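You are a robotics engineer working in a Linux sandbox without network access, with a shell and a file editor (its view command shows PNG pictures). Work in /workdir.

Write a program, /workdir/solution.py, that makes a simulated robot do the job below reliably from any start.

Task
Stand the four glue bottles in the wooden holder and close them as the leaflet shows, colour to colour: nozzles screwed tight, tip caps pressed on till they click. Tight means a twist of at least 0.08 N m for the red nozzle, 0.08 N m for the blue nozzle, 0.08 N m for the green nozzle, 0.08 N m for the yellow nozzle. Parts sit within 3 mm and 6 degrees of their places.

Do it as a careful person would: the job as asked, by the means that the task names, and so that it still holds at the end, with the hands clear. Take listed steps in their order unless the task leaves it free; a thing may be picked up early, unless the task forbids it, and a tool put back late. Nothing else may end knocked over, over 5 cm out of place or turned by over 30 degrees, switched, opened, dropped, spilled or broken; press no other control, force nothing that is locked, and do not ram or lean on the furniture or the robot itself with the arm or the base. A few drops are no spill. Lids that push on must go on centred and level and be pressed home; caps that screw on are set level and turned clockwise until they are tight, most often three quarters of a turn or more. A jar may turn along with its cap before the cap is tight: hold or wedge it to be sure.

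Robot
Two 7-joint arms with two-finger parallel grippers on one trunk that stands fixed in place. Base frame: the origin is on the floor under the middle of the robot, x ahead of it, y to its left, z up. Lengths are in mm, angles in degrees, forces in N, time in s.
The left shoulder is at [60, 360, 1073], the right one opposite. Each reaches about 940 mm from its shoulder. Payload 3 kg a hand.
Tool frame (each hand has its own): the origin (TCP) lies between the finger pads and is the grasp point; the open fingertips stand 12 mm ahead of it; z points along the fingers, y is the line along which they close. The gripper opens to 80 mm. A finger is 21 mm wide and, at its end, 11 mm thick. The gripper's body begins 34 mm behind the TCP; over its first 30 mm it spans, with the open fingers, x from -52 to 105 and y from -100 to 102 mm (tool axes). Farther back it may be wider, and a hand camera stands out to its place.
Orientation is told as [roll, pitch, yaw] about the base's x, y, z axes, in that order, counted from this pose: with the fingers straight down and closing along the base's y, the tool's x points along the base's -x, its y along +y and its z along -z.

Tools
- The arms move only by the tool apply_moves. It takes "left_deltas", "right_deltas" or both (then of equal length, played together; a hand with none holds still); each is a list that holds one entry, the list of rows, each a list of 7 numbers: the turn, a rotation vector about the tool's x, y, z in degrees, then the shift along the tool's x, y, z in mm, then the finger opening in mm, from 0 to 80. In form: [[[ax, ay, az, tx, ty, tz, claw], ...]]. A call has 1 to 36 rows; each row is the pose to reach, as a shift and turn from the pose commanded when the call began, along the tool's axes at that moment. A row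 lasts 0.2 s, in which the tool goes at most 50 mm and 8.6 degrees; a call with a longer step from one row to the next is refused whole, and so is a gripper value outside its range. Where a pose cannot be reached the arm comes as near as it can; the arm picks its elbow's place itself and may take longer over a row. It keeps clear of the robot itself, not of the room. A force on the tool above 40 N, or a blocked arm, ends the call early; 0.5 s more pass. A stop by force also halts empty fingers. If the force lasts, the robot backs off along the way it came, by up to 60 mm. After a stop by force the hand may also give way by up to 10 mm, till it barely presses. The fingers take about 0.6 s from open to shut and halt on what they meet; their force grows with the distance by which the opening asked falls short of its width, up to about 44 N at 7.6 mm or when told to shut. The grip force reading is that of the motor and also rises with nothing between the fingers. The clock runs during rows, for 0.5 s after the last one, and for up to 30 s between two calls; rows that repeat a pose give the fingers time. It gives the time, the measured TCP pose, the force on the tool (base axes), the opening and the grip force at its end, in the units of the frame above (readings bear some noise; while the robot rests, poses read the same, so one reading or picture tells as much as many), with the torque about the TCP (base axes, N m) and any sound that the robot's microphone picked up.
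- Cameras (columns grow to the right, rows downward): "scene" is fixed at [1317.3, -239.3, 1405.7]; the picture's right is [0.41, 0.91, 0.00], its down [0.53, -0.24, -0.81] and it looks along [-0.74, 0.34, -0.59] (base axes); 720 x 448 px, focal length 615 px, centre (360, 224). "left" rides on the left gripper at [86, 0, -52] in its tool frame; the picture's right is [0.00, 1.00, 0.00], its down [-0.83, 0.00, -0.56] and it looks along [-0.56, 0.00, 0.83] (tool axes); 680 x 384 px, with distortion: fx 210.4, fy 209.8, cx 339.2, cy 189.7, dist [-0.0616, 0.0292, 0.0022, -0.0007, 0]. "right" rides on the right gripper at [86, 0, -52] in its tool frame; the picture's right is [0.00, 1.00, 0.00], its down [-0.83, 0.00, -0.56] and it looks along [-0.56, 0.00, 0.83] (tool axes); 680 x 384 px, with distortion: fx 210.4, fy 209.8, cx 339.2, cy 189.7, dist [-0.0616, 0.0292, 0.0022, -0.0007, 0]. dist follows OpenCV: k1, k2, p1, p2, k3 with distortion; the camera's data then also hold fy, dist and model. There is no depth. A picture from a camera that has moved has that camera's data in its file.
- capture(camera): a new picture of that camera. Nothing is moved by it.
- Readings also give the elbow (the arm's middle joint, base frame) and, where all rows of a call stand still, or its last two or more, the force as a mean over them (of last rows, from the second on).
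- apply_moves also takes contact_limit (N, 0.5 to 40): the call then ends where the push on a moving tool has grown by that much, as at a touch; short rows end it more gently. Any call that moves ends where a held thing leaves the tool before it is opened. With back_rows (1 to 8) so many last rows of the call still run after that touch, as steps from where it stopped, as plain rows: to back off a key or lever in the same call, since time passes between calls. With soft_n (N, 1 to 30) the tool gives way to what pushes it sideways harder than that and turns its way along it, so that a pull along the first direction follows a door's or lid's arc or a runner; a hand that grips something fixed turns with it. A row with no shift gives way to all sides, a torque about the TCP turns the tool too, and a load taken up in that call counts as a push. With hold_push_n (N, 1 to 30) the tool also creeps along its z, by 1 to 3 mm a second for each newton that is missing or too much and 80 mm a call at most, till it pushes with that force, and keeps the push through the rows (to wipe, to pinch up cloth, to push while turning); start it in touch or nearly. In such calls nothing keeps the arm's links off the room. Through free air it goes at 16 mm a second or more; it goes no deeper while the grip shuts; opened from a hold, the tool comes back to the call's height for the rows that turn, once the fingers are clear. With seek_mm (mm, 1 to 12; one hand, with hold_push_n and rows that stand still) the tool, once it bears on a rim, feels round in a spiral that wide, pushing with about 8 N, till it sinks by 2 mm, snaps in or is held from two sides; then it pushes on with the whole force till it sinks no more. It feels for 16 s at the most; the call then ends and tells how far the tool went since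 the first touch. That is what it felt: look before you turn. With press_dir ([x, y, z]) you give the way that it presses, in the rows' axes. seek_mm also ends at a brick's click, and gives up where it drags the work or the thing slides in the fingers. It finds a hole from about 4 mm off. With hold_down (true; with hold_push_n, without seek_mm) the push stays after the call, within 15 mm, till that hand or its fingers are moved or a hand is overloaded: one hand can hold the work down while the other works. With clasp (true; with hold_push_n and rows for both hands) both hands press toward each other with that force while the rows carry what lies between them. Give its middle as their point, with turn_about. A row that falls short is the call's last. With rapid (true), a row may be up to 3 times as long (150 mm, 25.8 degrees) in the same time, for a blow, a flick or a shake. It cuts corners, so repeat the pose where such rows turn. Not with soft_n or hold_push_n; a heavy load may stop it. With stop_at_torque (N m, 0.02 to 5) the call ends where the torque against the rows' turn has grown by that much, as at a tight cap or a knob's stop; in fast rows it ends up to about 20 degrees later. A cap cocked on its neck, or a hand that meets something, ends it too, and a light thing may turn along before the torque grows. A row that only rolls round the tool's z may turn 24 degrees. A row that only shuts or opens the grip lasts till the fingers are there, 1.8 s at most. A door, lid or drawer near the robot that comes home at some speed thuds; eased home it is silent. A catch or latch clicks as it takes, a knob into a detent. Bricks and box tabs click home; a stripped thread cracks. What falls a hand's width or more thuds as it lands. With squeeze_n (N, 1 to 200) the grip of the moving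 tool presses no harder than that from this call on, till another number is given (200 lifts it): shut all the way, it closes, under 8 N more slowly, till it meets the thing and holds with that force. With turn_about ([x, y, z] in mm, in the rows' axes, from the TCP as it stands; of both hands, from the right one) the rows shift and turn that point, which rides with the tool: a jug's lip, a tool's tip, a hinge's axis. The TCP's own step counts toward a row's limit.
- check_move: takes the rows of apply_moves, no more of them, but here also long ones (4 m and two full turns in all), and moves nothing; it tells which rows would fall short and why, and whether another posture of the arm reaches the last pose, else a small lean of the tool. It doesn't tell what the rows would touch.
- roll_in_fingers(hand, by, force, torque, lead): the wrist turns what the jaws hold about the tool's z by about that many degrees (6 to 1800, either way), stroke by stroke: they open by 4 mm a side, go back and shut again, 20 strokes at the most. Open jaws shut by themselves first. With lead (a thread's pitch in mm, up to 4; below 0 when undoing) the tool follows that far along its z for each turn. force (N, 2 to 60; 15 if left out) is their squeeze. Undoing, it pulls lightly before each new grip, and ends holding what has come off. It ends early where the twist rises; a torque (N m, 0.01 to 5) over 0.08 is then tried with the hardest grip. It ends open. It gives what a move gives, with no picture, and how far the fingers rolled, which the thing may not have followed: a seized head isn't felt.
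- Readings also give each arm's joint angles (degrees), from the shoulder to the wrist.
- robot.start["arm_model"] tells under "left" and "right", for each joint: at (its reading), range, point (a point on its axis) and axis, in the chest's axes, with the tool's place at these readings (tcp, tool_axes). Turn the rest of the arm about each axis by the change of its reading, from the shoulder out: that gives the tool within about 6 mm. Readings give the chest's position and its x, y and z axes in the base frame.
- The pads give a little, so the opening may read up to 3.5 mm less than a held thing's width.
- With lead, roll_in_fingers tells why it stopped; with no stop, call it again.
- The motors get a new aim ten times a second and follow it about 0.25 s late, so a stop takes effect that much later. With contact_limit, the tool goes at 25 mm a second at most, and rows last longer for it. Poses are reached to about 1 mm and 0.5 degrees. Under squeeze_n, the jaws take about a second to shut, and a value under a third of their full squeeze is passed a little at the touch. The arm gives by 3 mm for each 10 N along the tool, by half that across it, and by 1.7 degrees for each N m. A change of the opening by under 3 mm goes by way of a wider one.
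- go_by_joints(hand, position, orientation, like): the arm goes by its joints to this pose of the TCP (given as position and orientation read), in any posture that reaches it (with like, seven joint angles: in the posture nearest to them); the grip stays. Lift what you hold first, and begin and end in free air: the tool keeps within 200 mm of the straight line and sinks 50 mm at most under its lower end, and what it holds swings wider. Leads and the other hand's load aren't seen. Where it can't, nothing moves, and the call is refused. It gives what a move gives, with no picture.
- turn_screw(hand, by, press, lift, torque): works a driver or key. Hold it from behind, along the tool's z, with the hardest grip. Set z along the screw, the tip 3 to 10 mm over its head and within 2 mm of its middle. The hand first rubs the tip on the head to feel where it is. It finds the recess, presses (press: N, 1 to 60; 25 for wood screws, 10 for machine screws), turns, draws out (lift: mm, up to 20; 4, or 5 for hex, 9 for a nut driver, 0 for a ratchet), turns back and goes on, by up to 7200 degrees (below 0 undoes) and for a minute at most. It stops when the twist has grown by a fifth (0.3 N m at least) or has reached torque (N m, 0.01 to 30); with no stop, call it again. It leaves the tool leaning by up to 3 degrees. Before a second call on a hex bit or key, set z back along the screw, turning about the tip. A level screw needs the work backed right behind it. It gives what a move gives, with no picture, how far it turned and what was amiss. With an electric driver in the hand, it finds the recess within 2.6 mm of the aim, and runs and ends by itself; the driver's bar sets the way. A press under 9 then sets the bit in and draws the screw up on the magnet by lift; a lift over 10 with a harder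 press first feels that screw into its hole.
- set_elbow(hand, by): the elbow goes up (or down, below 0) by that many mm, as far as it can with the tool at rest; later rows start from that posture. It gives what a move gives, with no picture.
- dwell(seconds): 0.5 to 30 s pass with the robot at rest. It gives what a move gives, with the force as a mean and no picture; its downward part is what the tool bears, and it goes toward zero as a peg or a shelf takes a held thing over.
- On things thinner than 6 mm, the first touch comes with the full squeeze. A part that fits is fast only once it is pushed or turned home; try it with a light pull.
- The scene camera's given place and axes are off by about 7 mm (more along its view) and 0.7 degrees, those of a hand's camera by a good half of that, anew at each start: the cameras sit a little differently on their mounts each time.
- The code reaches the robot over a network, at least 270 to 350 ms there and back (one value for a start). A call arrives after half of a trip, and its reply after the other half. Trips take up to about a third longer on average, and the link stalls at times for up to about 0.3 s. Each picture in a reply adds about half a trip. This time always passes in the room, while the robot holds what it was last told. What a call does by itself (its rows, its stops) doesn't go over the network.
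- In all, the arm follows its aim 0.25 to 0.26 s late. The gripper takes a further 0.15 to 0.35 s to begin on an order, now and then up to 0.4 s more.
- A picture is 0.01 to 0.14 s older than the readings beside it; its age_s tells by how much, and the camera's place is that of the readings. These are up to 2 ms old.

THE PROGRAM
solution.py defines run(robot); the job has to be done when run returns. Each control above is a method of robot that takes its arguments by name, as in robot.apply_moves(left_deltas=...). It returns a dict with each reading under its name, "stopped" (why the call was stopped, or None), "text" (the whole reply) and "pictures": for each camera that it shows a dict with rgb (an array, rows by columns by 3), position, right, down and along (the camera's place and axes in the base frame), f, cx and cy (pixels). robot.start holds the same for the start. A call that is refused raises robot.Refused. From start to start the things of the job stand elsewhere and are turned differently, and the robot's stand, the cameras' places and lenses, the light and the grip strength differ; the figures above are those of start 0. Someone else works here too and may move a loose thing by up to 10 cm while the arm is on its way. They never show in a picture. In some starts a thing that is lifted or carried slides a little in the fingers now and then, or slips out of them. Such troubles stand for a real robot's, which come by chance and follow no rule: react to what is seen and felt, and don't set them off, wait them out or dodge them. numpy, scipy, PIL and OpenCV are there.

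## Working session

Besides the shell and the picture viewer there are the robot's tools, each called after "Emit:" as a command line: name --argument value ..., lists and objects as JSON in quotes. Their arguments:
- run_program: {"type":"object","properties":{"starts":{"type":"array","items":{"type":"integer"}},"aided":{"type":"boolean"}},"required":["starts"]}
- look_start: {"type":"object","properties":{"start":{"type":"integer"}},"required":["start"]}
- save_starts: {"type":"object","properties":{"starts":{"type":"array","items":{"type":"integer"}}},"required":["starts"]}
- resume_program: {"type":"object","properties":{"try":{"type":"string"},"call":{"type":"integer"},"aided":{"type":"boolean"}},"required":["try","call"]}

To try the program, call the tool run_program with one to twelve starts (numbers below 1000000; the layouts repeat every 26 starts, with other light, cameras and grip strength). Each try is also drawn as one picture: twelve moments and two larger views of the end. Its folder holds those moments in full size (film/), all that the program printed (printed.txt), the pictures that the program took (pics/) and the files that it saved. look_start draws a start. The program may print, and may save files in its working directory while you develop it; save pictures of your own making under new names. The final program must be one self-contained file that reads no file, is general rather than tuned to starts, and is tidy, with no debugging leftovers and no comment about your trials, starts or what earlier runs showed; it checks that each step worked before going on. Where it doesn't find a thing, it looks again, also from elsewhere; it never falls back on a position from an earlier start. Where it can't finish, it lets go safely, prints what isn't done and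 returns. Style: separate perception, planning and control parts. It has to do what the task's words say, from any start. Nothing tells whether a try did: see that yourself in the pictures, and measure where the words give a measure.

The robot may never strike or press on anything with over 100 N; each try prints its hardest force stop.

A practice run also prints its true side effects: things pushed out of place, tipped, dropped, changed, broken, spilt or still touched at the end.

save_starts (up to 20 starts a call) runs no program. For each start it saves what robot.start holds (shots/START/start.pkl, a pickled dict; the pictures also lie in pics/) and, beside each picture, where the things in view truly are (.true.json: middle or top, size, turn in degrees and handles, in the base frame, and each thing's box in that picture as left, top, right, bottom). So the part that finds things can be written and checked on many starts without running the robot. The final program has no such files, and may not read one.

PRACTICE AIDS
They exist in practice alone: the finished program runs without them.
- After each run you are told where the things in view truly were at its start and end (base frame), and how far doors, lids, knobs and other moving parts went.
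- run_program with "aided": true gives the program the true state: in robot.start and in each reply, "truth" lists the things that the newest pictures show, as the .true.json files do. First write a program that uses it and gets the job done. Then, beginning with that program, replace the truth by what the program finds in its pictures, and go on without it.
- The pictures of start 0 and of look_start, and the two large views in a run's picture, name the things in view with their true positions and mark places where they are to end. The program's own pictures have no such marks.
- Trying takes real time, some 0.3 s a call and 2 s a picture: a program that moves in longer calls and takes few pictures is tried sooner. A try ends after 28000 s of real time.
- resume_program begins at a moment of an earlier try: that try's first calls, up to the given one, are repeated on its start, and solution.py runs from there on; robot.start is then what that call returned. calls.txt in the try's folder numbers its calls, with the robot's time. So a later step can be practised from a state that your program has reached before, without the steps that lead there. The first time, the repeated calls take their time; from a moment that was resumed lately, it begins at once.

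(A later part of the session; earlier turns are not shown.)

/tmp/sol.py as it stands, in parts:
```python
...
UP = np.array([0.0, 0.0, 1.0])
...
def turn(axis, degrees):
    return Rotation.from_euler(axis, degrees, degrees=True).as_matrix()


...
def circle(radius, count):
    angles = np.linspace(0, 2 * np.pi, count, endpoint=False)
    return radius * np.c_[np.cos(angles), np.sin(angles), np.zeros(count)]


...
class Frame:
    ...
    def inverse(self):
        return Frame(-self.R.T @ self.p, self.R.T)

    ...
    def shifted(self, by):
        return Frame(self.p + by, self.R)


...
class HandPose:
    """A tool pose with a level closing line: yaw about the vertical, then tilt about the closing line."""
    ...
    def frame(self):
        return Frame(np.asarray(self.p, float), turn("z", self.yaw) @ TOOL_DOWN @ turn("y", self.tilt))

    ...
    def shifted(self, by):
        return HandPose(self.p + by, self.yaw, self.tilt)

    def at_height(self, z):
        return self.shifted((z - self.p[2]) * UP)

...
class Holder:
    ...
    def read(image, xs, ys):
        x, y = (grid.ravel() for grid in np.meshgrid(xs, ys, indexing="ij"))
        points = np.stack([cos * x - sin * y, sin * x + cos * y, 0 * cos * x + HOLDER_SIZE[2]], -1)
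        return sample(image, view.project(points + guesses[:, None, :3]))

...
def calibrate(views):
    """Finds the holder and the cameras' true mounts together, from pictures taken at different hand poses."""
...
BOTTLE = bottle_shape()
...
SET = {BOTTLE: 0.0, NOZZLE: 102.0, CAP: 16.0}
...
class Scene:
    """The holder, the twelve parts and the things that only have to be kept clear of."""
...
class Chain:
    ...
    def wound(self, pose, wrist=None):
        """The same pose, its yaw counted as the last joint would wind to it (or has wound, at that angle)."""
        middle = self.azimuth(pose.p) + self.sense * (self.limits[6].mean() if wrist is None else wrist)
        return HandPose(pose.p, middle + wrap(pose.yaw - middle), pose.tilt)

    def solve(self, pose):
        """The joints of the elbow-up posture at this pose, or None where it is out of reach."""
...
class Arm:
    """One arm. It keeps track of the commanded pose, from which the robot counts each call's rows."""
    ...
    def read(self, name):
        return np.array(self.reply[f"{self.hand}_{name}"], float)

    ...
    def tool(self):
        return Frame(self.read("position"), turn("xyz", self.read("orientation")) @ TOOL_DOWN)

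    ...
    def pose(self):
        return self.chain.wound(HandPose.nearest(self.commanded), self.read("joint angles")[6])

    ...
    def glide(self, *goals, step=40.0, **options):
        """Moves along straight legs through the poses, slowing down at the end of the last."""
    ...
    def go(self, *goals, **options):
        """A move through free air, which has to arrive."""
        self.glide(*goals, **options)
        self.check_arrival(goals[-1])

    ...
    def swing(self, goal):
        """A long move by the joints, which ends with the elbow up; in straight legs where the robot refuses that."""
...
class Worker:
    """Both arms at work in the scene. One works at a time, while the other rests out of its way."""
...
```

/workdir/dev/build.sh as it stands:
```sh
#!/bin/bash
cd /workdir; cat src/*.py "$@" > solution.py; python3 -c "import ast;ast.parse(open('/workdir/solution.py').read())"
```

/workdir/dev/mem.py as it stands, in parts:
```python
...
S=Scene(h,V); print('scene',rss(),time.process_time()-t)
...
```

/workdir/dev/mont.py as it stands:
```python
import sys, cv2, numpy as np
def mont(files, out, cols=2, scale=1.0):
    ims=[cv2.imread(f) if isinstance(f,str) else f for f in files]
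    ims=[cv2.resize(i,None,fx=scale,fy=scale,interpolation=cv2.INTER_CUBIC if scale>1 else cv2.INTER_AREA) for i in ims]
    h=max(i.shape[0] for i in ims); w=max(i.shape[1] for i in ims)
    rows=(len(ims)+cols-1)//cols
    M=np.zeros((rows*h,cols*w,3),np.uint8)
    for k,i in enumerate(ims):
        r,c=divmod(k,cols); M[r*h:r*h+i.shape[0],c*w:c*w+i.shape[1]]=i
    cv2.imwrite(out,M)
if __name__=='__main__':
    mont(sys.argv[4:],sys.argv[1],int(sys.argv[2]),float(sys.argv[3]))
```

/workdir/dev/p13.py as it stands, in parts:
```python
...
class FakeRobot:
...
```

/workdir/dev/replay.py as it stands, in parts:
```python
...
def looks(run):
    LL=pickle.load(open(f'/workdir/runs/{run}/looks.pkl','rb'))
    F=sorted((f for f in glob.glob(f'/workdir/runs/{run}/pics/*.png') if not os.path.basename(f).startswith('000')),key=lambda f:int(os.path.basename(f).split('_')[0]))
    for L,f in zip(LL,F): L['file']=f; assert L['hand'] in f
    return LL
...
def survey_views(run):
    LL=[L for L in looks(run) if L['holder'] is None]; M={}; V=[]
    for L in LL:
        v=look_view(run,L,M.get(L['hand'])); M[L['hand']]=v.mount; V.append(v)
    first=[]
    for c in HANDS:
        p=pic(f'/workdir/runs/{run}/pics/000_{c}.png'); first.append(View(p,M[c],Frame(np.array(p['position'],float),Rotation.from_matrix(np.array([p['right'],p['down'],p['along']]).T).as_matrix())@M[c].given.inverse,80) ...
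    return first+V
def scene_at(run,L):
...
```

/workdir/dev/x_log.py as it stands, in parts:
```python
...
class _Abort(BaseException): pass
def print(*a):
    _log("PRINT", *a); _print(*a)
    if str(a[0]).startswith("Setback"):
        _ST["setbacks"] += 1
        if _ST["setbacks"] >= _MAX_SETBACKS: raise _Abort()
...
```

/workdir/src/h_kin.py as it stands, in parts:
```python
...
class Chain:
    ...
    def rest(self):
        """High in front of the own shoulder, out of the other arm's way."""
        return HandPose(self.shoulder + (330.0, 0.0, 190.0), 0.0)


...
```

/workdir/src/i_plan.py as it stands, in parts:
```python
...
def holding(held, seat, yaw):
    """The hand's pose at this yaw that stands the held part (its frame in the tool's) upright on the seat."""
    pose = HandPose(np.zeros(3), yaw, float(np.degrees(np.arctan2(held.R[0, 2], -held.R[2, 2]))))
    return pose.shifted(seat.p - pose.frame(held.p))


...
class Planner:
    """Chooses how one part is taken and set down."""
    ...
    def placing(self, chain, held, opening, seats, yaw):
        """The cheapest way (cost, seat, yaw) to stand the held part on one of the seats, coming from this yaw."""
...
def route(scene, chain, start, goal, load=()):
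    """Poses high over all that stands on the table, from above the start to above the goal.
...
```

```bash
cd /workdir; grep PROBE runs/020_start5/log.txt | python3 -c "
import sys,re
for l in sys.stdin:
    if 'trouble' in l: print(l.strip()); continue
    m=re.match(r'#(\d+) PROBE (\S+) (\S+) (\S+) \[([^\]]*)\] (\w+)',l); v=list(map(float,m[5].split()))
    print(m[2],m[3],m[4],v[2] if m[6]=='True' else '--(%.0f)'%v[2],end=' | ')
"
```

```text
-180 36 -90 -53.2 | -180 44 -90 -53.4 | -180 54 -90 -94.7 | -180 66 -90 --(-98) | -180 80 -90 --(-98) | -180 95 -90 --(-99) | -180 36 -60 -36.4 | -180 44 -60 -54.5 | -180 54 -60 -60.5 | -180 66 -60 --(-98) | -180 80 -60 --(-98) | -180 95 -60 --(-98) | -180 36 -45 -36.3 | -180 44 -45 -55.7 | -180 54 -45 -61.3 | -180 66 -45 --(-96) | -180 80 -45 --(-97) | -180 95 -45 --(-97) | -180 36 -35 -39.1 | -180 44 -35 -53.1 | -180 54 -35 -66.6 | -180 66 -35 --(-98) | -180 80 -35 --(-98) | -180 95 -35 -92.8 | -180 36 -28 -52.3 | -180 44 -28 -53.3 | -180 54 -28 -76.9 | -180 66 -28 --(-97) | -180 80 -28 -94.4 | -180 95 -28 -87.6 | -180 36 -22 -52.2 | -180 44 -22 -53.3 | -180 54 -22 -81.0 | -180 66 -22 --(-99) | -180 80 -22 -73.6 | -180 95 -22 -68.1 | -180 36 22 -53.1 | -180 44 22 -53.3 | -180 54 22 --(-98) | -180 66 22 -80.2 | -180 80 22 -71.4 | -180 95 22 -68.1 | -180 36 28 -53.3 | -180 44 28 -53.3 | -180 54 28 -88.8 | -180 66 28 --(-98) | -180 80 28 -91.6 | -180 95 28 -86.3 | -180 36 35 -52.6 | -180 44 35 -53.2 | -180 54 35 -73.1 | -180 66 35 --(-98) | -180 80 35 -96.1 | -180 95 35 -92.0 | -180 36 45 -43.3 | -180 44 45 -53.6 | -180 54 45 -67.5 | -180 66 45 --(-99) | -180 80 45 --(-98) | -180 95 45 --(-100) | -180 36 60 -42.7 | -180 44 60 -62.3 | -180 54 60 -66.8 | -180 66 60 --(-99) | -180 80 60 --(-98) | -180 95 60 --(-97) | -180 36 90 -53.1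 | -180 44 90 -53.4 | -180 54 90 --(-99) | -180 66 90 --(-98) | -180 80 90 --(-98) | -180 95 90 --(-99) | -180 40 0 -53.2 | -180 55 0 -77.9 | -180 70 0 -72.0 | -180 85 0 -55.2 | -180 100 0 -65.4 | -180 108 0 -73.5 | -180 120 0 --(-98) | -180 90 15 -67.8 | -180 90 -15 -68.3 | 0 -36 -95 -53.1 | 0 -48 -95 -74.0 | 0 -36 -60 -34.8 | 0 -48 -60 -56.2 | 0 -36 -40 -36.6 | 0 -48 -40 -57.3 | 0 -36 -30 -42.9 | 0 -48 -30 -59.7 | 0 -36 30 -53.2 | 0 -48 30 -66.8 | 0 -36 40 -45.1 | 0 -48 40 -65.3 | 0 -36 60 -45.1 | 0 -48 60 -63.3 | 0 -36 95 -53.3 | 0 -48 95 -95.1 | 0 -58 0 -64.2 | 0 -70 0 --(-98) | 0 -58 25 -64.3 | 0 -58 -25 -64.4 | 90 -25 -104 -52.9 | 90 0 -104 -53.1 | 90 25 -104 -53.4 | 90 -25 -116 --(-98) | 90 0 -116 -77.0 | 90 25 -116 --(-99) | 90 0 -35 -23.2 | 90 0 -45 -23.8 | 90 12 -55 -24.4 | 90 -12 -55 -24.7 | 90 20 -55 -27.0 | 90 -20 -55 -26.6 | -90 -25 104 -53.1 | -90 0 104 -52.9 | -90 25 104 -53.3 | -90 -25 116 --(-98) | -90 0 116 --(-98) | -90 25 116 --(-98) | 
```

```bash
cd /workdir/dev && grep -i "probe" ../runs/014_start5/printed.txt | head -5; cat x_probe.py | head -60; head -c 1500 ../runs/014_start5/printed.txt; grep -c . ../runs/014_start5/log.txt
```

```text
def run(robot):
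    np.set_printoptions(precision=1, suppress=True, linewidth=200)
    out = open("log.txt", "w")
    def log(*a): out.write(" ".join(map(str, a)) + "\n"); out.flush()
    L = Arm.__new__(Arm)
    import pickle
    st = pickle.load(open("/workdir/shots/5/start.pkl", "rb")) if False else None
    L.robot, L.hand, L.reply = robot, "left", robot.start
    log(list(robot.start.keys()))
    chest = Frame(np.array(robot.start["chest position"], float), np.array(robot.start["chest axes"], float).T)
    L.chain = Chain(robot.start["arm_model"]["left"] if "arm_model" in robot.start else MODEL, chest)
    L.commanded, L.claw, L.sounds = L.tool, 45.0, ""
    def hop(pose):
        pose = L.chain.wound(pose); like = L.chain.solve(pose); t = L.reply["time_s"]
        rpy = Rotation.from_matrix(pose.frame.R @ TOOL_DOWN).as_euler("xyz", degrees=True)
        try:
            L.note(robot.go_by_joints(hand="left", position=list(map(float, pose.p)), orientation=list(map(float, rpy)), like=list(map(float, like))))
            L.commanded = pose.frame
            log("hop", pose.p, pose.yaw, "dt", round(L.reply["time_s"] - t, 1), L.tool.p - pose.p, L.read("joint angles"), like, L.reply["stopped"])
            return True
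        except robot.Refused as e:
            log("refused", e); return False
    L.rise(150)
    log(L.read("joint angles"))
    if not hop(HandPose(L.tool.p, -90.0)):
        hop(L.chain.rest)
    log(L.reply["text"])
    hop(L.chain.rest)
    hop(HandPose(np.array([700, 40, 960.]), -50.0))
    hop(HandPose(np.array([520, 160, 930.]), -90.0))
    neck = np.array([519.7, 159.5, 0])
    def probe(yaw, px, py, op, fast):
        L.claw = op
        pose = HandPose(np.zeros(3), yaw)
        pose = pose.shifted(neck - pose.frame((px, py, 0)))
        L.go(L.pose.at_height(875), pose.at_height(875), pose.at_height(fast))
        if abs(L.opening - op) > 3: L.play([L.commanded] * 3)
        s = L.lower(793, 2.5, 3.0)
        q = L.tool.inverse(neck + 854 * UP)
        log("probe", yaw, px, py, "op", L.opening, "->", q, s, L.read("force"), L.read("joint angles").round())
    for py in (-45, -54, -64, -75, -90, -105, -113, 45, 54, 64, 75, 90, 105, 113):
        probe(-90, 0, py, 29.5, 866 if abs(py) < 50 else 846)
    for op, py in ((0, 64), (0, 45), (45, 64), (45, 85), (80, 90)):
        probe(-90, 0, py, op, 866 if py < 50 else 846)
    for px in (22, 30, 36, 42, -22, -30, -36, -42):
        probe(-90, px, 64, 29.5, 846)
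    for px, py in ((0, 0), (26, 0), (36, 0), (55, 0), (75, 0), (95, 0), (110, 0), (118, 0), (86, 25), (86, 34), (86, -25), (86, -34), (50, 25), (50, -25)):
        probe(-180, px, py, 60, 846)
    for px, py in ((-35, 0), (-55, 0), (-65, 0), (-48, 25), (-48, -25), (-48, 35), (-48, -35)):
        probe(0, px, py, 60, 846)
    L.rise(100)
73
```

```bash
cd /workdir/dev && cat > p19.py <<'E'
from load import *
from scipy.optimize import least_squares
D=[]
for l in open('../runs/020_start5/log.txt'):
    m=re.match(r'#(\d+) PROBE (\S+) (\S+) (\S+) \[([^\]]*)\] (\w+)',l)
    if m: D.append(('tip',float(m[2]),np.array(m[5].split(),float),m[6]=='True'))
for l in open('../runs/014_start5/log.txt'):
    m=re.match(r'probe (\S+) (\S+) (\S+) op (\S+) -> \[([^\]]*)\] (\w+)',l)
    if m: D.append(('neck',float(m[1]),np.array(m[5].split(),float),m[6]=='True'))
def dense(sh):
    return np.vstack([sh.seams,sh.middles])
B=dense(BOTTLE)@turn('z',90).T; B=B[B[:,2]>60]
N=np.vstack([circle(r,48)+z*UP for z,r in [(14.45,14.3),(14.45,12),(14.45,9),(10,14.3),(5,14.3),(0,14.3)]+[(z,np.interp(z,[14.46,22,34],[5.2,5.05,1.7])) for z in np.linspace(14.5,34,14)]])
PT={'neck':np.vstack([B,circle(10.2,48)+106*UP,circle(8,48)+106*UP])-106*UP,'tip':np.vstack([B,N+96*UP])-130*UP}
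def pts(kind,yaw,q): return PT[kind]@HandPose(np.zeros(3),yaw).frame.R+q
def depth(P,prm):
    # how far the probe can still rise (towards -z); negative = penetration
    out=[]
    for c in prm[:8].reshape(2,4):
        h=np.sum((P[:,:2]-c[:2])**2,1); ok=h<c[3]**2
        out.append((P[ok,2]-(c[2]+np.sqrt(c[3]**2-h[ok]))).min(initial=99))
    for lo,hi in (((-31.5,-101),(31.5,102,-34)),((-54,-14),(-30,14,-44.8)),((70,-12),(100,12,-48.7))):
        ok=(P[:,0]>lo[0])&(P[:,0]<hi[0])&(P[:,1]>lo[1])&(P[:,1]<hi[1]); out.append((P[ok,2]-hi[2]).min(initial=99))
    return np.array(out)
PP=[pts(*d[:3]) for d in D]
def res(prm): return np.array([(depth(P,prm).min() if d[3] else min(depth(P,prm).min(),0)) for P,d in zip(PP,D)]).clip(-20,20)
r=least_squares(res,[0,-55,-75,52,0,52,-80,50],loss='cauchy',f_scale=1.0)
print(r.x)
for d,P,e in zip(D,PP,res(r.x)):
    if abs(e)>1.5: print(d,e.round(1),depth(P,r.x).round())
print(len(D), np.bincount([depth(P,r.x).argmin() for P,d,e in zip(PP,D,res(r.x)) if d[3] and abs(e)<1.5]))
E
python3 p19.py
```

```text
[ -0.32 -53.81 -72.66  49.9   -0.17  52.77 -79.67  49.51]
('tip', -180.0, array([ 36.4, -90.5, -53.2]), True) -7.2 [ 6. 99. -7. 99. 99.]
('tip', -180.0, array([ 56. , -89.4, -94.7]), True) 3.1 [ 3. 99. 99. 99. 99.]
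('tip', -180.0, array([ 43.5, -59.8, -54.5]), True) -8.0 [-8. 99. -1. 99. 99.]
('tip', -180.0, array([ 54. , -61.2, -60.5]), True) 2.6 [ 3. 99. 99. 99. 99.]
('tip', -180.0, array([ 45.2, -45.6, -55.7]), True) -5.5 [-6. 99. -2. 99. 99.]
('tip', -180.0, array([ 54.2, -44.1, -61.3]), True) 2.6 [ 3. 99. 99. 99. 99.]
('tip', -180.0, array([ 66.1, -35.2, -98. ]), False) -5.0 [99. 99. 99. 99. -5.]
('tip', -180.0, array([ 78.3, -35.3, -98.3]), False) -7.0 [99. 99. 99. 99. -7.]
('tip', -180.0, array([ 37.6, -29. , -52.3]), True) -3.9 [-4. 99.  1. 99. 99.]
('tip', -180.0, array([ 53.2, -26.1, -76.9]), True) -4.1 [-4. 99. 99. 99. 99.]
('tip', -180.0, array([ 65.7, -30.1, -97.4]), False) -7.8 [99. 99. 99. 99. -8.]
('tip', -180.0, array([ 79.5, -29.2, -94.4]), True) -4.8 [99. 99. 99. 99. -5.]
('tip', -180.0, array([ 35.3, -21.8, -52.2]), True) -9.2 [ 2. 99. -9. 99. 99.]
('tip', -180.0, array([ 65.2, -20.4, -99.3]), False) -20.0 [ 99.  99.  99.  99. -31.]
('tip', -180.0, array([ 78.4, -21.1, -73.6]), True) -5.3 [99. 99. 99. 99. -5.]
('tip', -180.0, array([ 35.4,  20.6, -53.1]), True) -10.1 [ 99.   9. -10.  99.  99.]
('tip', -180.0, array([ 66.3,  20.8, -80.2]), True) -12.0 [ 99.  99.  99.  99. -12.]
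('tip', -180.0, array([ 81. ,  22.8, -71.4]), True) -3.2 [99. 99. 99. 99. -3.]
('tip', -180.0, array([ 54.6,  28.9, -88.8]), True) -9.2 [99. -9. 99. 99. 99.]
('tip', -180.0, array([ 66.4,  26.9, -97.9]), False) -8.9 [99. 99. 99. 99. -9.]
('tip', -180.0, array([ 80.7,  27.5, -91.6]), True) -2.6 [99. 99. 99. 99. -3.]
('tip', -180.0, array([ 93. ,  27.5, -86.3]), True) 2.7 [99. 99. 99. 99.  3.]
('tip', -180.0, array([ 37.1,  34.2, -52.6]), True) -2.2 [99. -2.  1. 99. 99.]
('tip', -180.0, array([ 65.8,  34.4, -98.3]), False) -7.0 [99. 99. 99. 99. -7.]
('tip', -180.0, array([ 79.6,  34.3, -96.1]), True) -4.8 [99. 99. 99. 99. -5.]
('tip', -180.0, array([ 34.8,  44.5, -43.3]), True) -3.3 [99.  1. -3. 99. 99.]
('tip', -180.0, array([ 53.6,  46.5, -67.5]), True) 2.3 [99.  2. 99. 99. 99.]
('tip', -180.0, array([ 45.7,  60.7, -62.3]), True) -8.8 [99. -4. -9. 99. 99.]
('tip', -180.0, array([ 53.7,  59.6, -66.8]), True) 3.3 [99.  3. 99. 99. 99.]
('tip', -180.0, array([ 35.3,  91.2, -53.1]), True) -10.1 [ 99.  14. -10.  99.  99.]
('tip', -180.0, array([ 54.7,   0.6, -77.9]), True) 20.0 [99. 99. 99. 99. 99.]
('tip', -180.0, array([ 69.8,   0.6, -72. ]), True) -20.0 [ 99.  99.  99.  99. -23.]
('tip', -180.0, array([ 84.9,  -0.5, -55.2]), True) -6.5 [99. 99. 99. 99. -6.]
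('tip', -180.0, array([101.4,  -0.4, -65.4]), True) -16.7 [ 99.  99.  99.  99. -17.]
('tip', -180.0, array([108. ,  -1. , -73.5]), True) -5.2 [99. 99. 99. 99. -5.]
('tip', -180.0, array([ 88.6,  16. , -67.8]), True) -10.1 [ 99.  99.  99.  99. -10.]
('tip', -180.0, array([ 89.5, -16.3, -68.3]), True) -9.1 [99. 99. 99. 99. -9.]
('tip', 0.0, array([-36. , -94.6, -53.1]), True) -8.6 [ 9. 99. -9. 99. 99.]
('tip', 0.0, array([-48.8, -95.6, -74. ]), True) 14.2 [14. 99. 99. 99. 99.]
('tip', 0.0, array([-36.4, -30.5, -42.9]), True) 1.7 [ 2. 99.  3. 43. 99.]
('tip', 0.0, array([-48.1, -29.3, -59.7]), True) 1.9 [ 2. 99. 99. 25. 99.]
('tip', 0.0, array([-36.1,  28.3, -53.2]), True) -8.7 [99. -0. -9. 32. 99.]
('tip', 0.0, array([-34.4,  41.3, -45.1]), True) -6.6 [99. -1. -7. 46. 99.]
('tip', 0.0, array([-47. ,  61.2, -63.3]), True) -2.2 [99. -2. 99. 99. 99.]
('tip', 0.0, array([-36.6,  94.3, -53.3]), True) -4.3 [99. 18. -4. 99. 99.]
('tip', 0.0, array([-59. ,  -0.7, -64.2]), True) -7.4 [99. 99. 99. -7. 99.]
('tip', 90.0, array([ -25.1, -103.4,  -52.9]), True) -15.9 [ 11.  99. -16.  99.  99.]
('tip', 90.0, array([  -0.4, -104.3,  -53.1]), True) -13.1 [  5.  99. -13.  99.  99.]
('tip', 90.0, array([  25.9, -104.4,  -53.4]), True) -11.9 [ 13.  99. -12.  99.  99.]
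('tip', 90.0, array([ -24.5, -114.8,  -97.8]), False) -20.0 [  5.  99. -44.  99.  99.]
('tip', 90.0, array([  0.5, -34.9, -23.2]), True) 2.6 [ 3. 99. 11. 99. 99.]
('tip', -90.0, array([-25.6, 104. , -53.1]), True) -17.6 [ 99.  21. -18.  99.  99.]
('tip', -90.0, array([  0.3, 103.5, -52.9]), True) -18.9 [ 99.  13. -19.  99.  99.]
('tip', -90.0, array([ 25. , 105. , -53.3]), True) -13.3 [ 99.  23. -13.  99.  99.]
('tip', -90.0, array([-25.4, 115.3, -98. ]), False) -20.0 [ 99.  22. -44.  99.  99.]
('tip', -90.0, array([  0.6, 116.4, -97.8]), False) -19.5 [ 99.  -3. -19.  99.  99.]
('tip', -90.0, array([ 25.3, 115.8, -98.1]), False) -20.0 [ 99.  26. -45.  99.  99.]
('neck', -90.0, array([ -0.2, -45.4,  -4.2]), True) 18.6 [19. 99. 30. 99. 99.]
('neck', -90.0, array([  -0.5, -113. ,  -61.2]), False) -15.8 [  2.  99. -16.  99.  99.]
('neck', -90.0, array([-0.3, 44.9, -3.9]), True) 20.0 [99. 26. 30. 99. 99.]
('neck', -90.0, array([  0.4, 112.2, -53.4]), True) -8.1 [99. 21. -8. 99. 99.]
('neck', -180.0, array([ 74.4,  -0.8, -57.6]), True) -8.9 [99. 99. 99. 99. -9.]
('neck', 0.0, array([-65.1,  -0. , -60.7]), False) -4.6 [99. 99. 99. -5. 99.]
('neck', 0.0, array([-49.2,  24.7, -44.8]), True) 11.3 [99. 17. 99. 11. 99.]
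167 [21 15 26  4  6]
```

```bash
cd /workdir; for r in 15 19; do grep -m1 -B9 -A6 "did not arrive" runs/017_start$r/log.txt | cut -c1-200; echo; done; grep -m1 -B7 -A8 "REFUSED" runs/017_start16/log.txt | cut -c1-400
```

```text
#45    carrying -> (2.4,right,GH[418.2 279.7 825.8]y-198t7.5w30)  
#50    look right [418.8 279.3 871. ] q [ 61.  45.   2.  81. -11.  53. -94.]
#50    refit blue bottle F[418.2 279.7 739.8]y162l0.0 4.0 -> fit F[418.9 279.7 739.8]y162l0.0 a0.59 n125 TRUE 419 280 740 y163 t0 
#50    carrying -> (1.8,right,GH[418.9 279.7 825.8]y-198t7.5w30)  
#50 > grip right blue bottle GH[418.9 279.7 825.8]y-198t7.5w30 t=124.4
#51    settle H[418.9 279.7 862.8]y-198t7.5 1.2 -> None | [418.9 279.4 862.2] F[-0.1  0.5 -0.8] op44.9 gf0.1   
#52    lower 825.8 3.0 5.0 -> False | [418.9 279.2 825.3] F[-0.4  0.3  0.7] op44.9 gf0.1   
#53    jaws 0.0 -> None | [419.  279.3 825.6] F[-0.3  0.3 -0.6] op29.1 gf30.0   
#54 > set_on t=133.9
#55 PRINT Setback: the right hand did not arrive (out of reach).
#55 > recover t=135.7
#56 > lay_down t=136.8
#57 PRINT Stopped: the right hand did not arrive (out of reach).
#58 PRINT Could not draw back: the right hand did not arrive (out of reach).
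#58 PRINT Not done: blue bottle, green bottle, yellow bottle, red nozzle, blue nozzle, green nozzle, yellow nozzle, red tip cap, blue tip cap, green tip cap, yellow tip cap.

#44    carrying -> (1.2,right,GH[399.3 287.8 826. ]y72t0.0w30)  
#49    look right [399.  287.8 872.3] q [61. 45.  2. 80. -2. 54. -9.]
#49    refit blue bottle F[399.3 287.8 740. ]y72l0.0 4.0 -> fit F[399.3 287.8 740. ]y72l0.0 a0.61 n123 TRUE 399 288 740 y72 t0 
#49    carrying -> (0.7,right,GH[399.3 287.8 826. ]y72t0.0w30)  
#49 > grip right blue bottle GH[399.3 287.8 826. ]y72t0.0w30 t=123.2
#50    settle H[399.3 287.8 863. ]y72t0.0 1.2 -> None | [398.8 288.  863. ] F[-1.   0.6 -0.5] op45.2 gf0.2   
#51    lower 826.0 3.0 5.0 -> False | [398.8 287.5 825.5] F[-0.7 -0.2 -0.3] op45.2 gf0.0   
#52    jaws 0.0 -> None | [398.8 287.5 825.8] F[-0.3  0.1 -0.9] op29.3 gf27.1   
#53 > set_on t=132.0
#54 PRINT Setback: the right hand did not arrive (out of reach).
#54 > recover t=133.7
#55 > lay_down t=134.8
#56 PRINT Stopped: the right hand did not arrive (out of reach).
#57 PRINT Could not draw back: the right hand did not arrive (out of reach).
#57 PRINT Not done: blue bottle, green bottle, yellow bottle, red nozzle, blue nozzle, green nozzle, yellow nozzle, red tip cap, blue tip cap, green tip cap, yellow tip cap.

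#79    refit yellow bottle F[854.1 132.2 739.5]y43l0.0 4.0 -> fit F[853.  132.2 739.5]y44l0.0 a0.70 n109 TRUE 854 132 740 y44 t0 
#79    carrying -> (3.7,left,GH[853.  132.2 825.5]y224t30.0w30)  
#79 > grip left yellow bottle GH[853.  132.2 825.5]y224t30.0w30 t=183.9
#80    settle H[853.  132.2 862.5]y224t30.0 1.2 -> None | [852.8 132.2 861.9] F[-0.2  0.1 -0.2] op45.5 gf0.1   
#81    lower 825.5 3.0 5.0 -> False | [854.  132.3 825.3] F[ 0.6 -0.1 -0.1] op45.5 gf0.2   
#82    jaws 0.0 -> None | [854.3 132.5 825.6] F[-0.1 -0.5  0.5] op29.3 gf26.4   
#83 > set_on t=193.8
#84    !! REFUSED go_by_joints {'hand': 'left', 'position': [760.7869757464977, 58.78837029526062, 984.3936629897131], 'orientation': [-6.3611093629270335e-15, 29.80003763429204, 90.07940336389612], 'like': [17.860197467087502, 39. it found no way there; nothing moved
#85 PRINT Setback: the left hand did not arrive (out of reach).
#85 > recover t=198.1
#86 > put_down t=199.9
#91    look left [606.5 198.3 841.5] q [ 25.  30.  -2. 112. -33.  55. -44.]
#91    in_hand yellow bottle F[-43.4  -0.1  74.1]y0l150.2 -> F[-42.3  -0.5  73. ]y0l148.8 world F[606.  197.9 757.1]y90l1.4 TRUE 606 198 756 y90 t1 
#93    lower 819.8 1.5 5.0 -> True | [606.3 197.  825.7] F[ 0.2 -0.2  0.4] op29.3 gf26.6  stopped in row 5  
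#94    jaws 45.0 -> None | [606.3 197.  825.8] F[ 0.1 -0.1 -0.9] op44.6 gf0.2   
#96 > assemble blue bottle t=217.4
```

```bash
cd /workdir/dev && python3 - <<'E'
from load import *
ims=[cv2.resize(cv2.imread(f'/workdir/shots/{s}/pics/000_scene.png'),(360,224),interpolation=cv2.INTER_AREA) for s in range(26)]
ims+=[np.zeros_like(ims[0])]*4
for k,im in enumerate(ims): cv2.putText(im,str(k),(5,20),0,0.7,(0,255,255),2)
cv2.imwrite('/tmp/all.png',np.vstack([np.hstack(ims[i:i+5]) for i in range(0,30,5)]))
E
```

```text
(no output)
```

View /tmp/all.png

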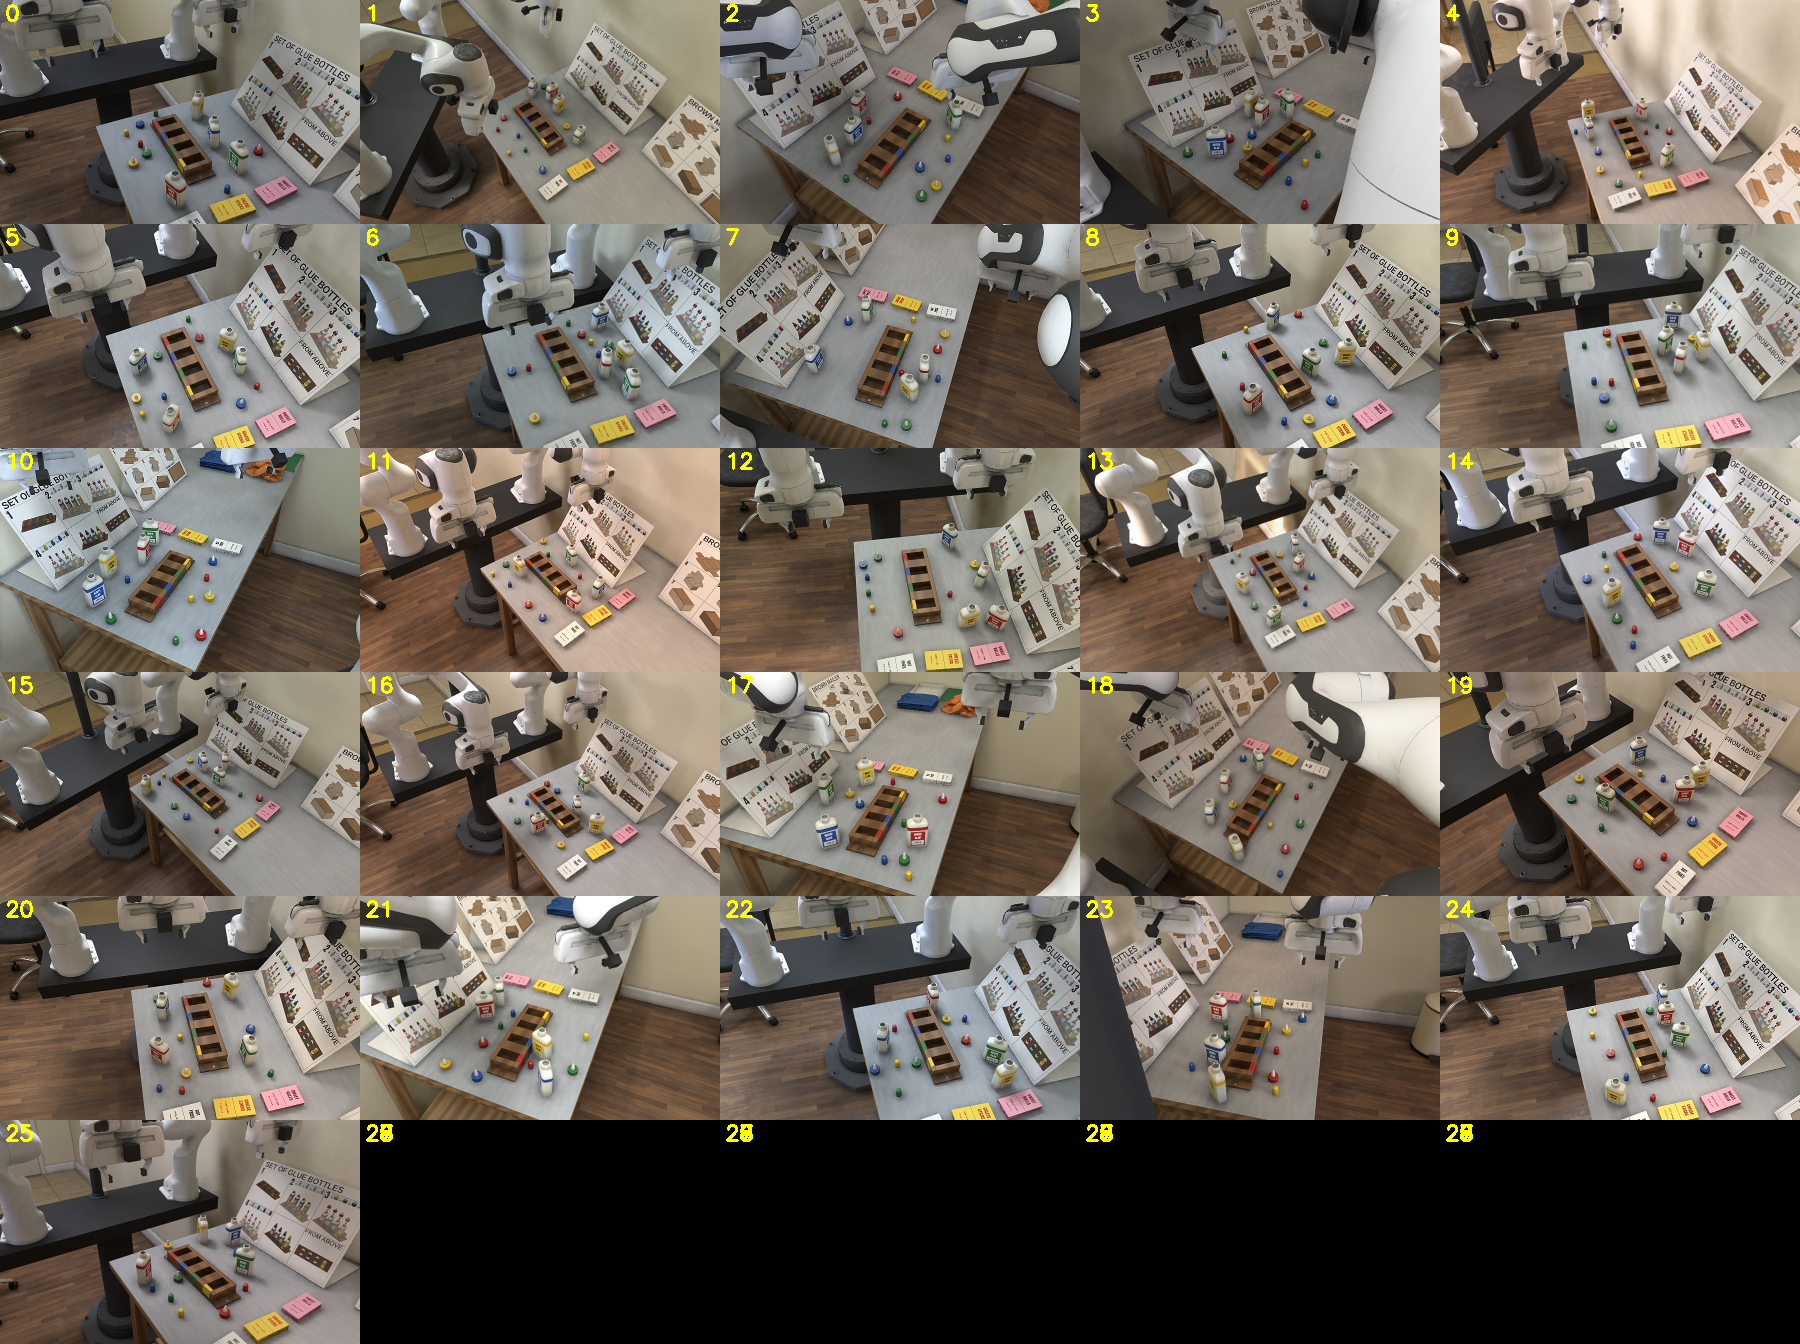

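```bash
cd /workdir/dev && cat > p20.py <<'E'
from replay import *
from p13 import FakeRobot
run='017_start16'
L=[l for l in looks(run) if l['n']==79][0]; S=scene_at(run,L)
arm=Arm(FakeRobot(16),'left'); ch=arm.chain
print(ch.limits.T)
p=S.parts[BOTTLE,'yellow']; g=HandPose(np.array([853,132.2,825.5]),224,30.)
held=g.frame.inverse@p.frame; seat=S.seat(p,SET); p.frame=None
g=ch.wound(g); print(g.yaw,ch.solve(g))
c,seat,yaw=Planner(S,p).placing(ch,held,45.,[seat],g.yaw); print(c,yaw)
hover=holding(held,seat,yaw).shifted(46*UP)
for q in route(S,ch,g.shifted(20*UP),hover,[held(s.corners) for s in BOTTLE.solids]): print(q.p,q.yaw,q.tilt,ch.solve(q))
print(hover.p,ch.solve(hover))
E
python3 p20.py; sed -n 83,87p ../runs/017_start16/calls.txt; grep "^#79 *look" ../runs/017_start16/log.txt
cat > x_reach.py <<'E'

def run(robot):
    np.set_printoptions(precision=1, suppress=True, linewidth=200)
    w = Worker(robot); L, R = w.arms
    def check(arm, goal):
        c = (arm.commanded.inverse @ goal.frame).change
        rows = [[*map(float, c[3:]), *map(float, c[:3]), 45.0]]
        r = robot.check_move(**{f"{arm.hand}_deltas": [rows]})
        print("   ", goal.p, goal.yaw, r["text"][:330].replace("\n", " "))
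    R.swing(R.chain.rest)
    for rest in ((330, 0, 190), (330, 0, 330), (240, 40, 330), (200, 60, 200)):
        R.swing(R.chain.rest)
        try: L.swing(HandPose(L.chain.shoulder + rest, 0.0))
        except Trouble as t: print(t)
        print("rest", rest, L.tool.p, L.read("elbow"), L.read("joint angles"))
        try:
            R.swing(HandPose(np.array([520, 100, 960.]), -198.0)); R.go(HandPose(np.array([418, 280, 900.]), -198.0))
        except Trouble as t: print(t)
        for z in (980, 1040):
            check(R, R.pose.at_height(z))
        R.glide(R.pose.at_height(1060)); print("  reached", R.tool.p, R.read("elbow"))
        R.commanded = R.tool
        R.glide(HandPose(np.array([520, 100, 960.]), -198.0))
E
cd ..; dev/build.sh dev/x_reach.py
```

```text
[[-164.  -99. -164.    6. -164.  -33. -209.]
 [ 164.   99.  164.  174.  164.  179.  119.]]
-136.0 [ 20.3   66.5    0.    53.82 -35.23  51.37 -95.26]
2.129520012772404 90.504710975572
[853.  132.2 984.5] -136.0 30.0 [  21.07   53.35    0.     54.8   -30.92   61.97 -102.49]
[761.7  60.4 984.5] 90.50471097557198 29.999999999999996 [17.72 39.3   0.   77.9  34.2  57.65 90.84]
[761.7  60.4 879.5] [18.41 47.5   0.   79.1  38.29 49.7  84.55]
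83 193.8 s apply_moves
84 196.0 s apply_moves
85 198.1 s apply_moves
86 199.9 s apply_moves
87 202.3 s go_by_joints
#79    look left [853.8 132.4 870.8] q [ 21.  62.  -1.  56. -33.  53. -98.]
```

Emit:
run_program --starts '[15]' --aided true

```text
start 15: the program ran to its end; ended at 70 s after 33 calls; force stops 0; side effects: none; picture: runs/021_start15/film.png
truly, at the start (base frame, mm): red-labelled glue bottle middle [480.0, 363.0, 793.0], turned 131.0 degrees; blue-labelled glue bottle middle [419.0, 280.0, 793.0], turned 163.0 degrees; green-labelled glue bottle middle [533.0, 271.0, 793.0], turned -177.0 degrees; yellow-labelled glue bottle middle [361.0, -7.0, 793.0], turned -61.0 degrees; red nozzle middle [718.0, 342.0, 757.0], turned 46.0 degrees; red tip cap middle [714.0, 80.0, 752.0], turned 133.0 degrees; blue nozzle middle [581.0, 35.0, 757.0], turned -160.0 degrees; blue tip cap middle [360.0, 63.0, 752.0], turned 75.0 degrees; green nozzle middle [506.0, 31.0, 757.0], turned 108.0 degrees; green tip cap middle [650.0, 293.0, 752.0], turned -1.0 degrees; yellow nozzle middle [341.0, 270.0, 757.0], turned 66.0 degrees; yellow tip cap middle [338.0, 110.0, 752.0], turned -132.0 degrees; glue bottle leaflet middle [508.0, 519.0, 873.0], turned 3.0 degrees; pink pouch bundle middle [785.0, 315.0, 748.0], turned 2.0 degrees
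truly, at the end (base frame, mm): red-labelled glue bottle middle [480.0, 363.0, 793.0], turned 131.0 degrees; blue-labelled glue bottle middle [419.0, 280.0, 793.0], turned 163.0 degrees; green-labelled glue bottle middle [533.0, 271.0, 793.0], turned -177.0 degrees; yellow-labelled glue bottle middle [361.0, -7.0, 793.0], turned -61.0 degrees; red nozzle middle [718.0, 342.0, 757.0], turned 46.0 degrees; red tip cap middle [714.0, 80.0, 752.0], turned 133.0 degrees; blue nozzle middle [581.0, 35.0, 757.0], turned -160.0 degrees; blue tip cap middle [360.0, 63.0, 752.0], turned 75.0 degrees; green nozzle middle [506.0, 31.0, 757.0], turned 108.0 degrees; green tip cap middle [650.0, 293.0, 752.0], turned -1.0 degrees; yellow nozzle middle [341.0, 270.0, 757.0], turned 66.0 degrees; yellow tip cap middle [338.0, 110.0, 752.0], turned -132.0 degrees; white pouch bundle middle [785.0, 45.0, 748.0], turned 3.0 degrees; yellow pouch bundle middle [785.0, 180.0, 748.0], turned -4.0 degrees; pink pouch bundle middle [785.0, 315.0, 748.0], turned 2.0 degrees; glue bottle leaflet middle [508.0, 519.0, 873.0], turned 3.0 degrees
rest (330, 0, 190) [ 389.9  360.5 1263.1] [ -77.8  361.2 1367.2] [ -0.1 -39.7   0.  126.9   0.   92.6  -0.1]
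    [418. 280. 980.] 162.0 right hand would fall short: row 1 (row 1: the arm would meet the other arm; short by 18.0 mm and 0.0 degrees; no clear posture reaches the last pose from here; it does with the tool turned by [14.0, -5.0, 0.0] degrees about the base axes)
    [ 418.  280. 1040.] 162.0 right hand would fall short: row 1 (row 1: the arm would meet the other arm; short by 77.0 mm and 0.0 degrees; no clear posture reaches the last pose from here; it does with the tool turned by [13.0, 7.0, 0.0] degrees about the base axes)
  reached [417.8 281.6 963. ] [ 198.2 -135.6 1265. ]
rest (330, 0, 330) [ 390.1  359.8 1402.9] [ -24.2  360.9 1389.8] [  0.  -29.3   0.   97.2   0.  112.1   0. ]
    [418. 280. 980.] 162.0 every row is in reach
    [ 418.  280. 1040.] 162.0 every row is in reach
  reached [ 418.6  279.1 1058.7] [ 195.4 -145.4 1278.3]
rest (240, 40, 330) [ 301.   400.3 1402.9] [ -86.7  337.1 1361.8] [ -8.6 -41.9  -0.3 105.1  -0.3 116.7  -9. ]
    [418. 280. 980.] 162.0 every row is in reach
    [ 418.  280. 1040.] 162.0 every row is in reach
  reached [ 418.7  278.4 1059.9] [ 190.8 -143.1 1278.3]
rest (200, 60, 200) [ 260.5  419.8 1273.1] [-161.7  301.  1305.2] [-15.3 -59.5  -0.6 135.   -0.5 104.4 -15.8]
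    [418. 280. 980.] 162.0 every row is in reach
    [ 418.  280. 1040.] 162.0 every row is in reach
  reached [ 418.7  281.2 1059.2] [ 191.1 -142.5 1278. ]
```

```bash
cd /workdir/dev && cat mem.py; grep -E "yellow bottle|PRINT|seek" ../runs/017_start24/log.txt | head -24 | cut -c1-190; cat > p21.py <<'E'
from replay import *
for run in sys.argv[1:]:
    V=survey_views(run); H=calibrate(V); S=Scene(H,V); inv=H.frame.inverse
    print(run,H.frame.p,H.frame.yaw,[str(p) for p in S.parts.values() if not p.frame])
    for n,L in (('board',S.boards),('heap',S.heaps)):
        for b in L: c=inv(b.corners); print('  ',n,c.min(0).round(),c.max(0).round(), 'foot', c[c[:,2]<1].min(0)[1].round())
E
python3 p21.py 017_start24 017_start21
```

```text
import resource
rss=lambda: resource.getrusage(resource.RUSAGE_SELF).ru_maxrss/1024
from load import *
print('import',rss())
from replay import *
t=time.process_time()
V=survey_views(sys.argv[1]); print('views',len(V),rss())
h=calibrate(V); print('cal',rss(),time.process_time()-t,h.frame.p,h.frame.yaw)
S=Scene(h,V); print('scene',rss(),time.process_time()-t)
for p in S.parts.values(): print(p,p.frame and p.frame.p)
#26    refit yellow bottle F[786.2 -18.6 739.5]y-24l0.0 4.0 -> fit F[789.2 -20.5 739.5]y-22l0.0 a0.21 n1163 TRUE 794 -25 740 y48 t0 
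#26    find yellow bottle [614.9 109.7 739.5] 480.0 -> False TRUE 794 -25 740 y48 t0 [1.5s]
#45 > assemble yellow bottle t=111.0
#45 > seek yellow bottle t=111.0
#52    refit yellow bottle F[793.2 -24.9 739.5]y46l0.0 4.0 -> fit F[794.7 -26.  739.5]y49l0.0 a0.76 n266 TRUE 794 -25 740 y48 t0 
#52    refit yellow bottle F[833.3 -73.2 754.3]y-147l90.0 4.0 -> fit F[834.1 -75.8 754.3]y-145l90.0 a0.21 n242 TRUE 794 -25 740 y48 t0 
#52    refit yellow bottle F[844.  -76.3 768. ]y124l90.0 4.0 -> fit F[849.6 -76.3 768. ]y127l90.0 a0.41 n179 TRUE 794 -25 740 y48 t0 
#52    find yellow bottle [614.9 109.7 739.5] 280.0 -> True TRUE 794 -25 740 y48 t0 
#52 PRINT Setback: there is no way to grasp the yellow bottle.
#110 > assemble yellow bottle t=281.8
#110 PRINT Setback: there is no way to grasp the yellow bottle.
#111 > assemble yellow bottle t=302.8
#111 PRINT Setback: there is no way to grasp the yellow bottle.
#112 > assemble yellow bottle t=319.9
#112 PRINT Setback: there is no way to grasp the yellow bottle.
017_start24 [614.95 109.73 739.5 ] -0.12439843538809602 ['yellow bottle']
   board [-305.  217.   -2.] [318. 503. 402.] foot 217.0
   board [  70. -230.   -0.] [265. -19. 400.] foot -230.0
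   heap [227.  92.   0.] [309. 224.  19.] foot 92.0
   heap [ 236. -119.    0.] [305. -45.  21.] foot -119.0
017_start21 [653.89 -74.06 740.44] -44.89631461592898 ['yellow bottle']
   board [-306.  197.   -2.] [256. 479. 402.] foot 197.0
   heap [ 189. -183.    0.] [311. -45.  20.] foot -183.0
   heap [214. -37.   0.] [321.  86.  20.] foot -37.0
   heap [223.  97.   0.] [322. 190.  17.] foot 97.0
```

```bash
cd /workdir && sed -i 's/self.shoulder + (330.0, 0.0, 190.0)/self.shoulder + (250.0, 0.0, 330.0)/' src/h_kin.py && cat > dev/x_only_survey.py <<'E'

class Scene:
    def __init__(s, holder, views): raise _Abort()
E
dev/build.sh dev/x_log.py dev/x_only_survey.py; du -sh runs; df -h /workdir | tail -1
```

```text
561M	runs
/dev/vda        252G  2.1G   80G   3% /
```

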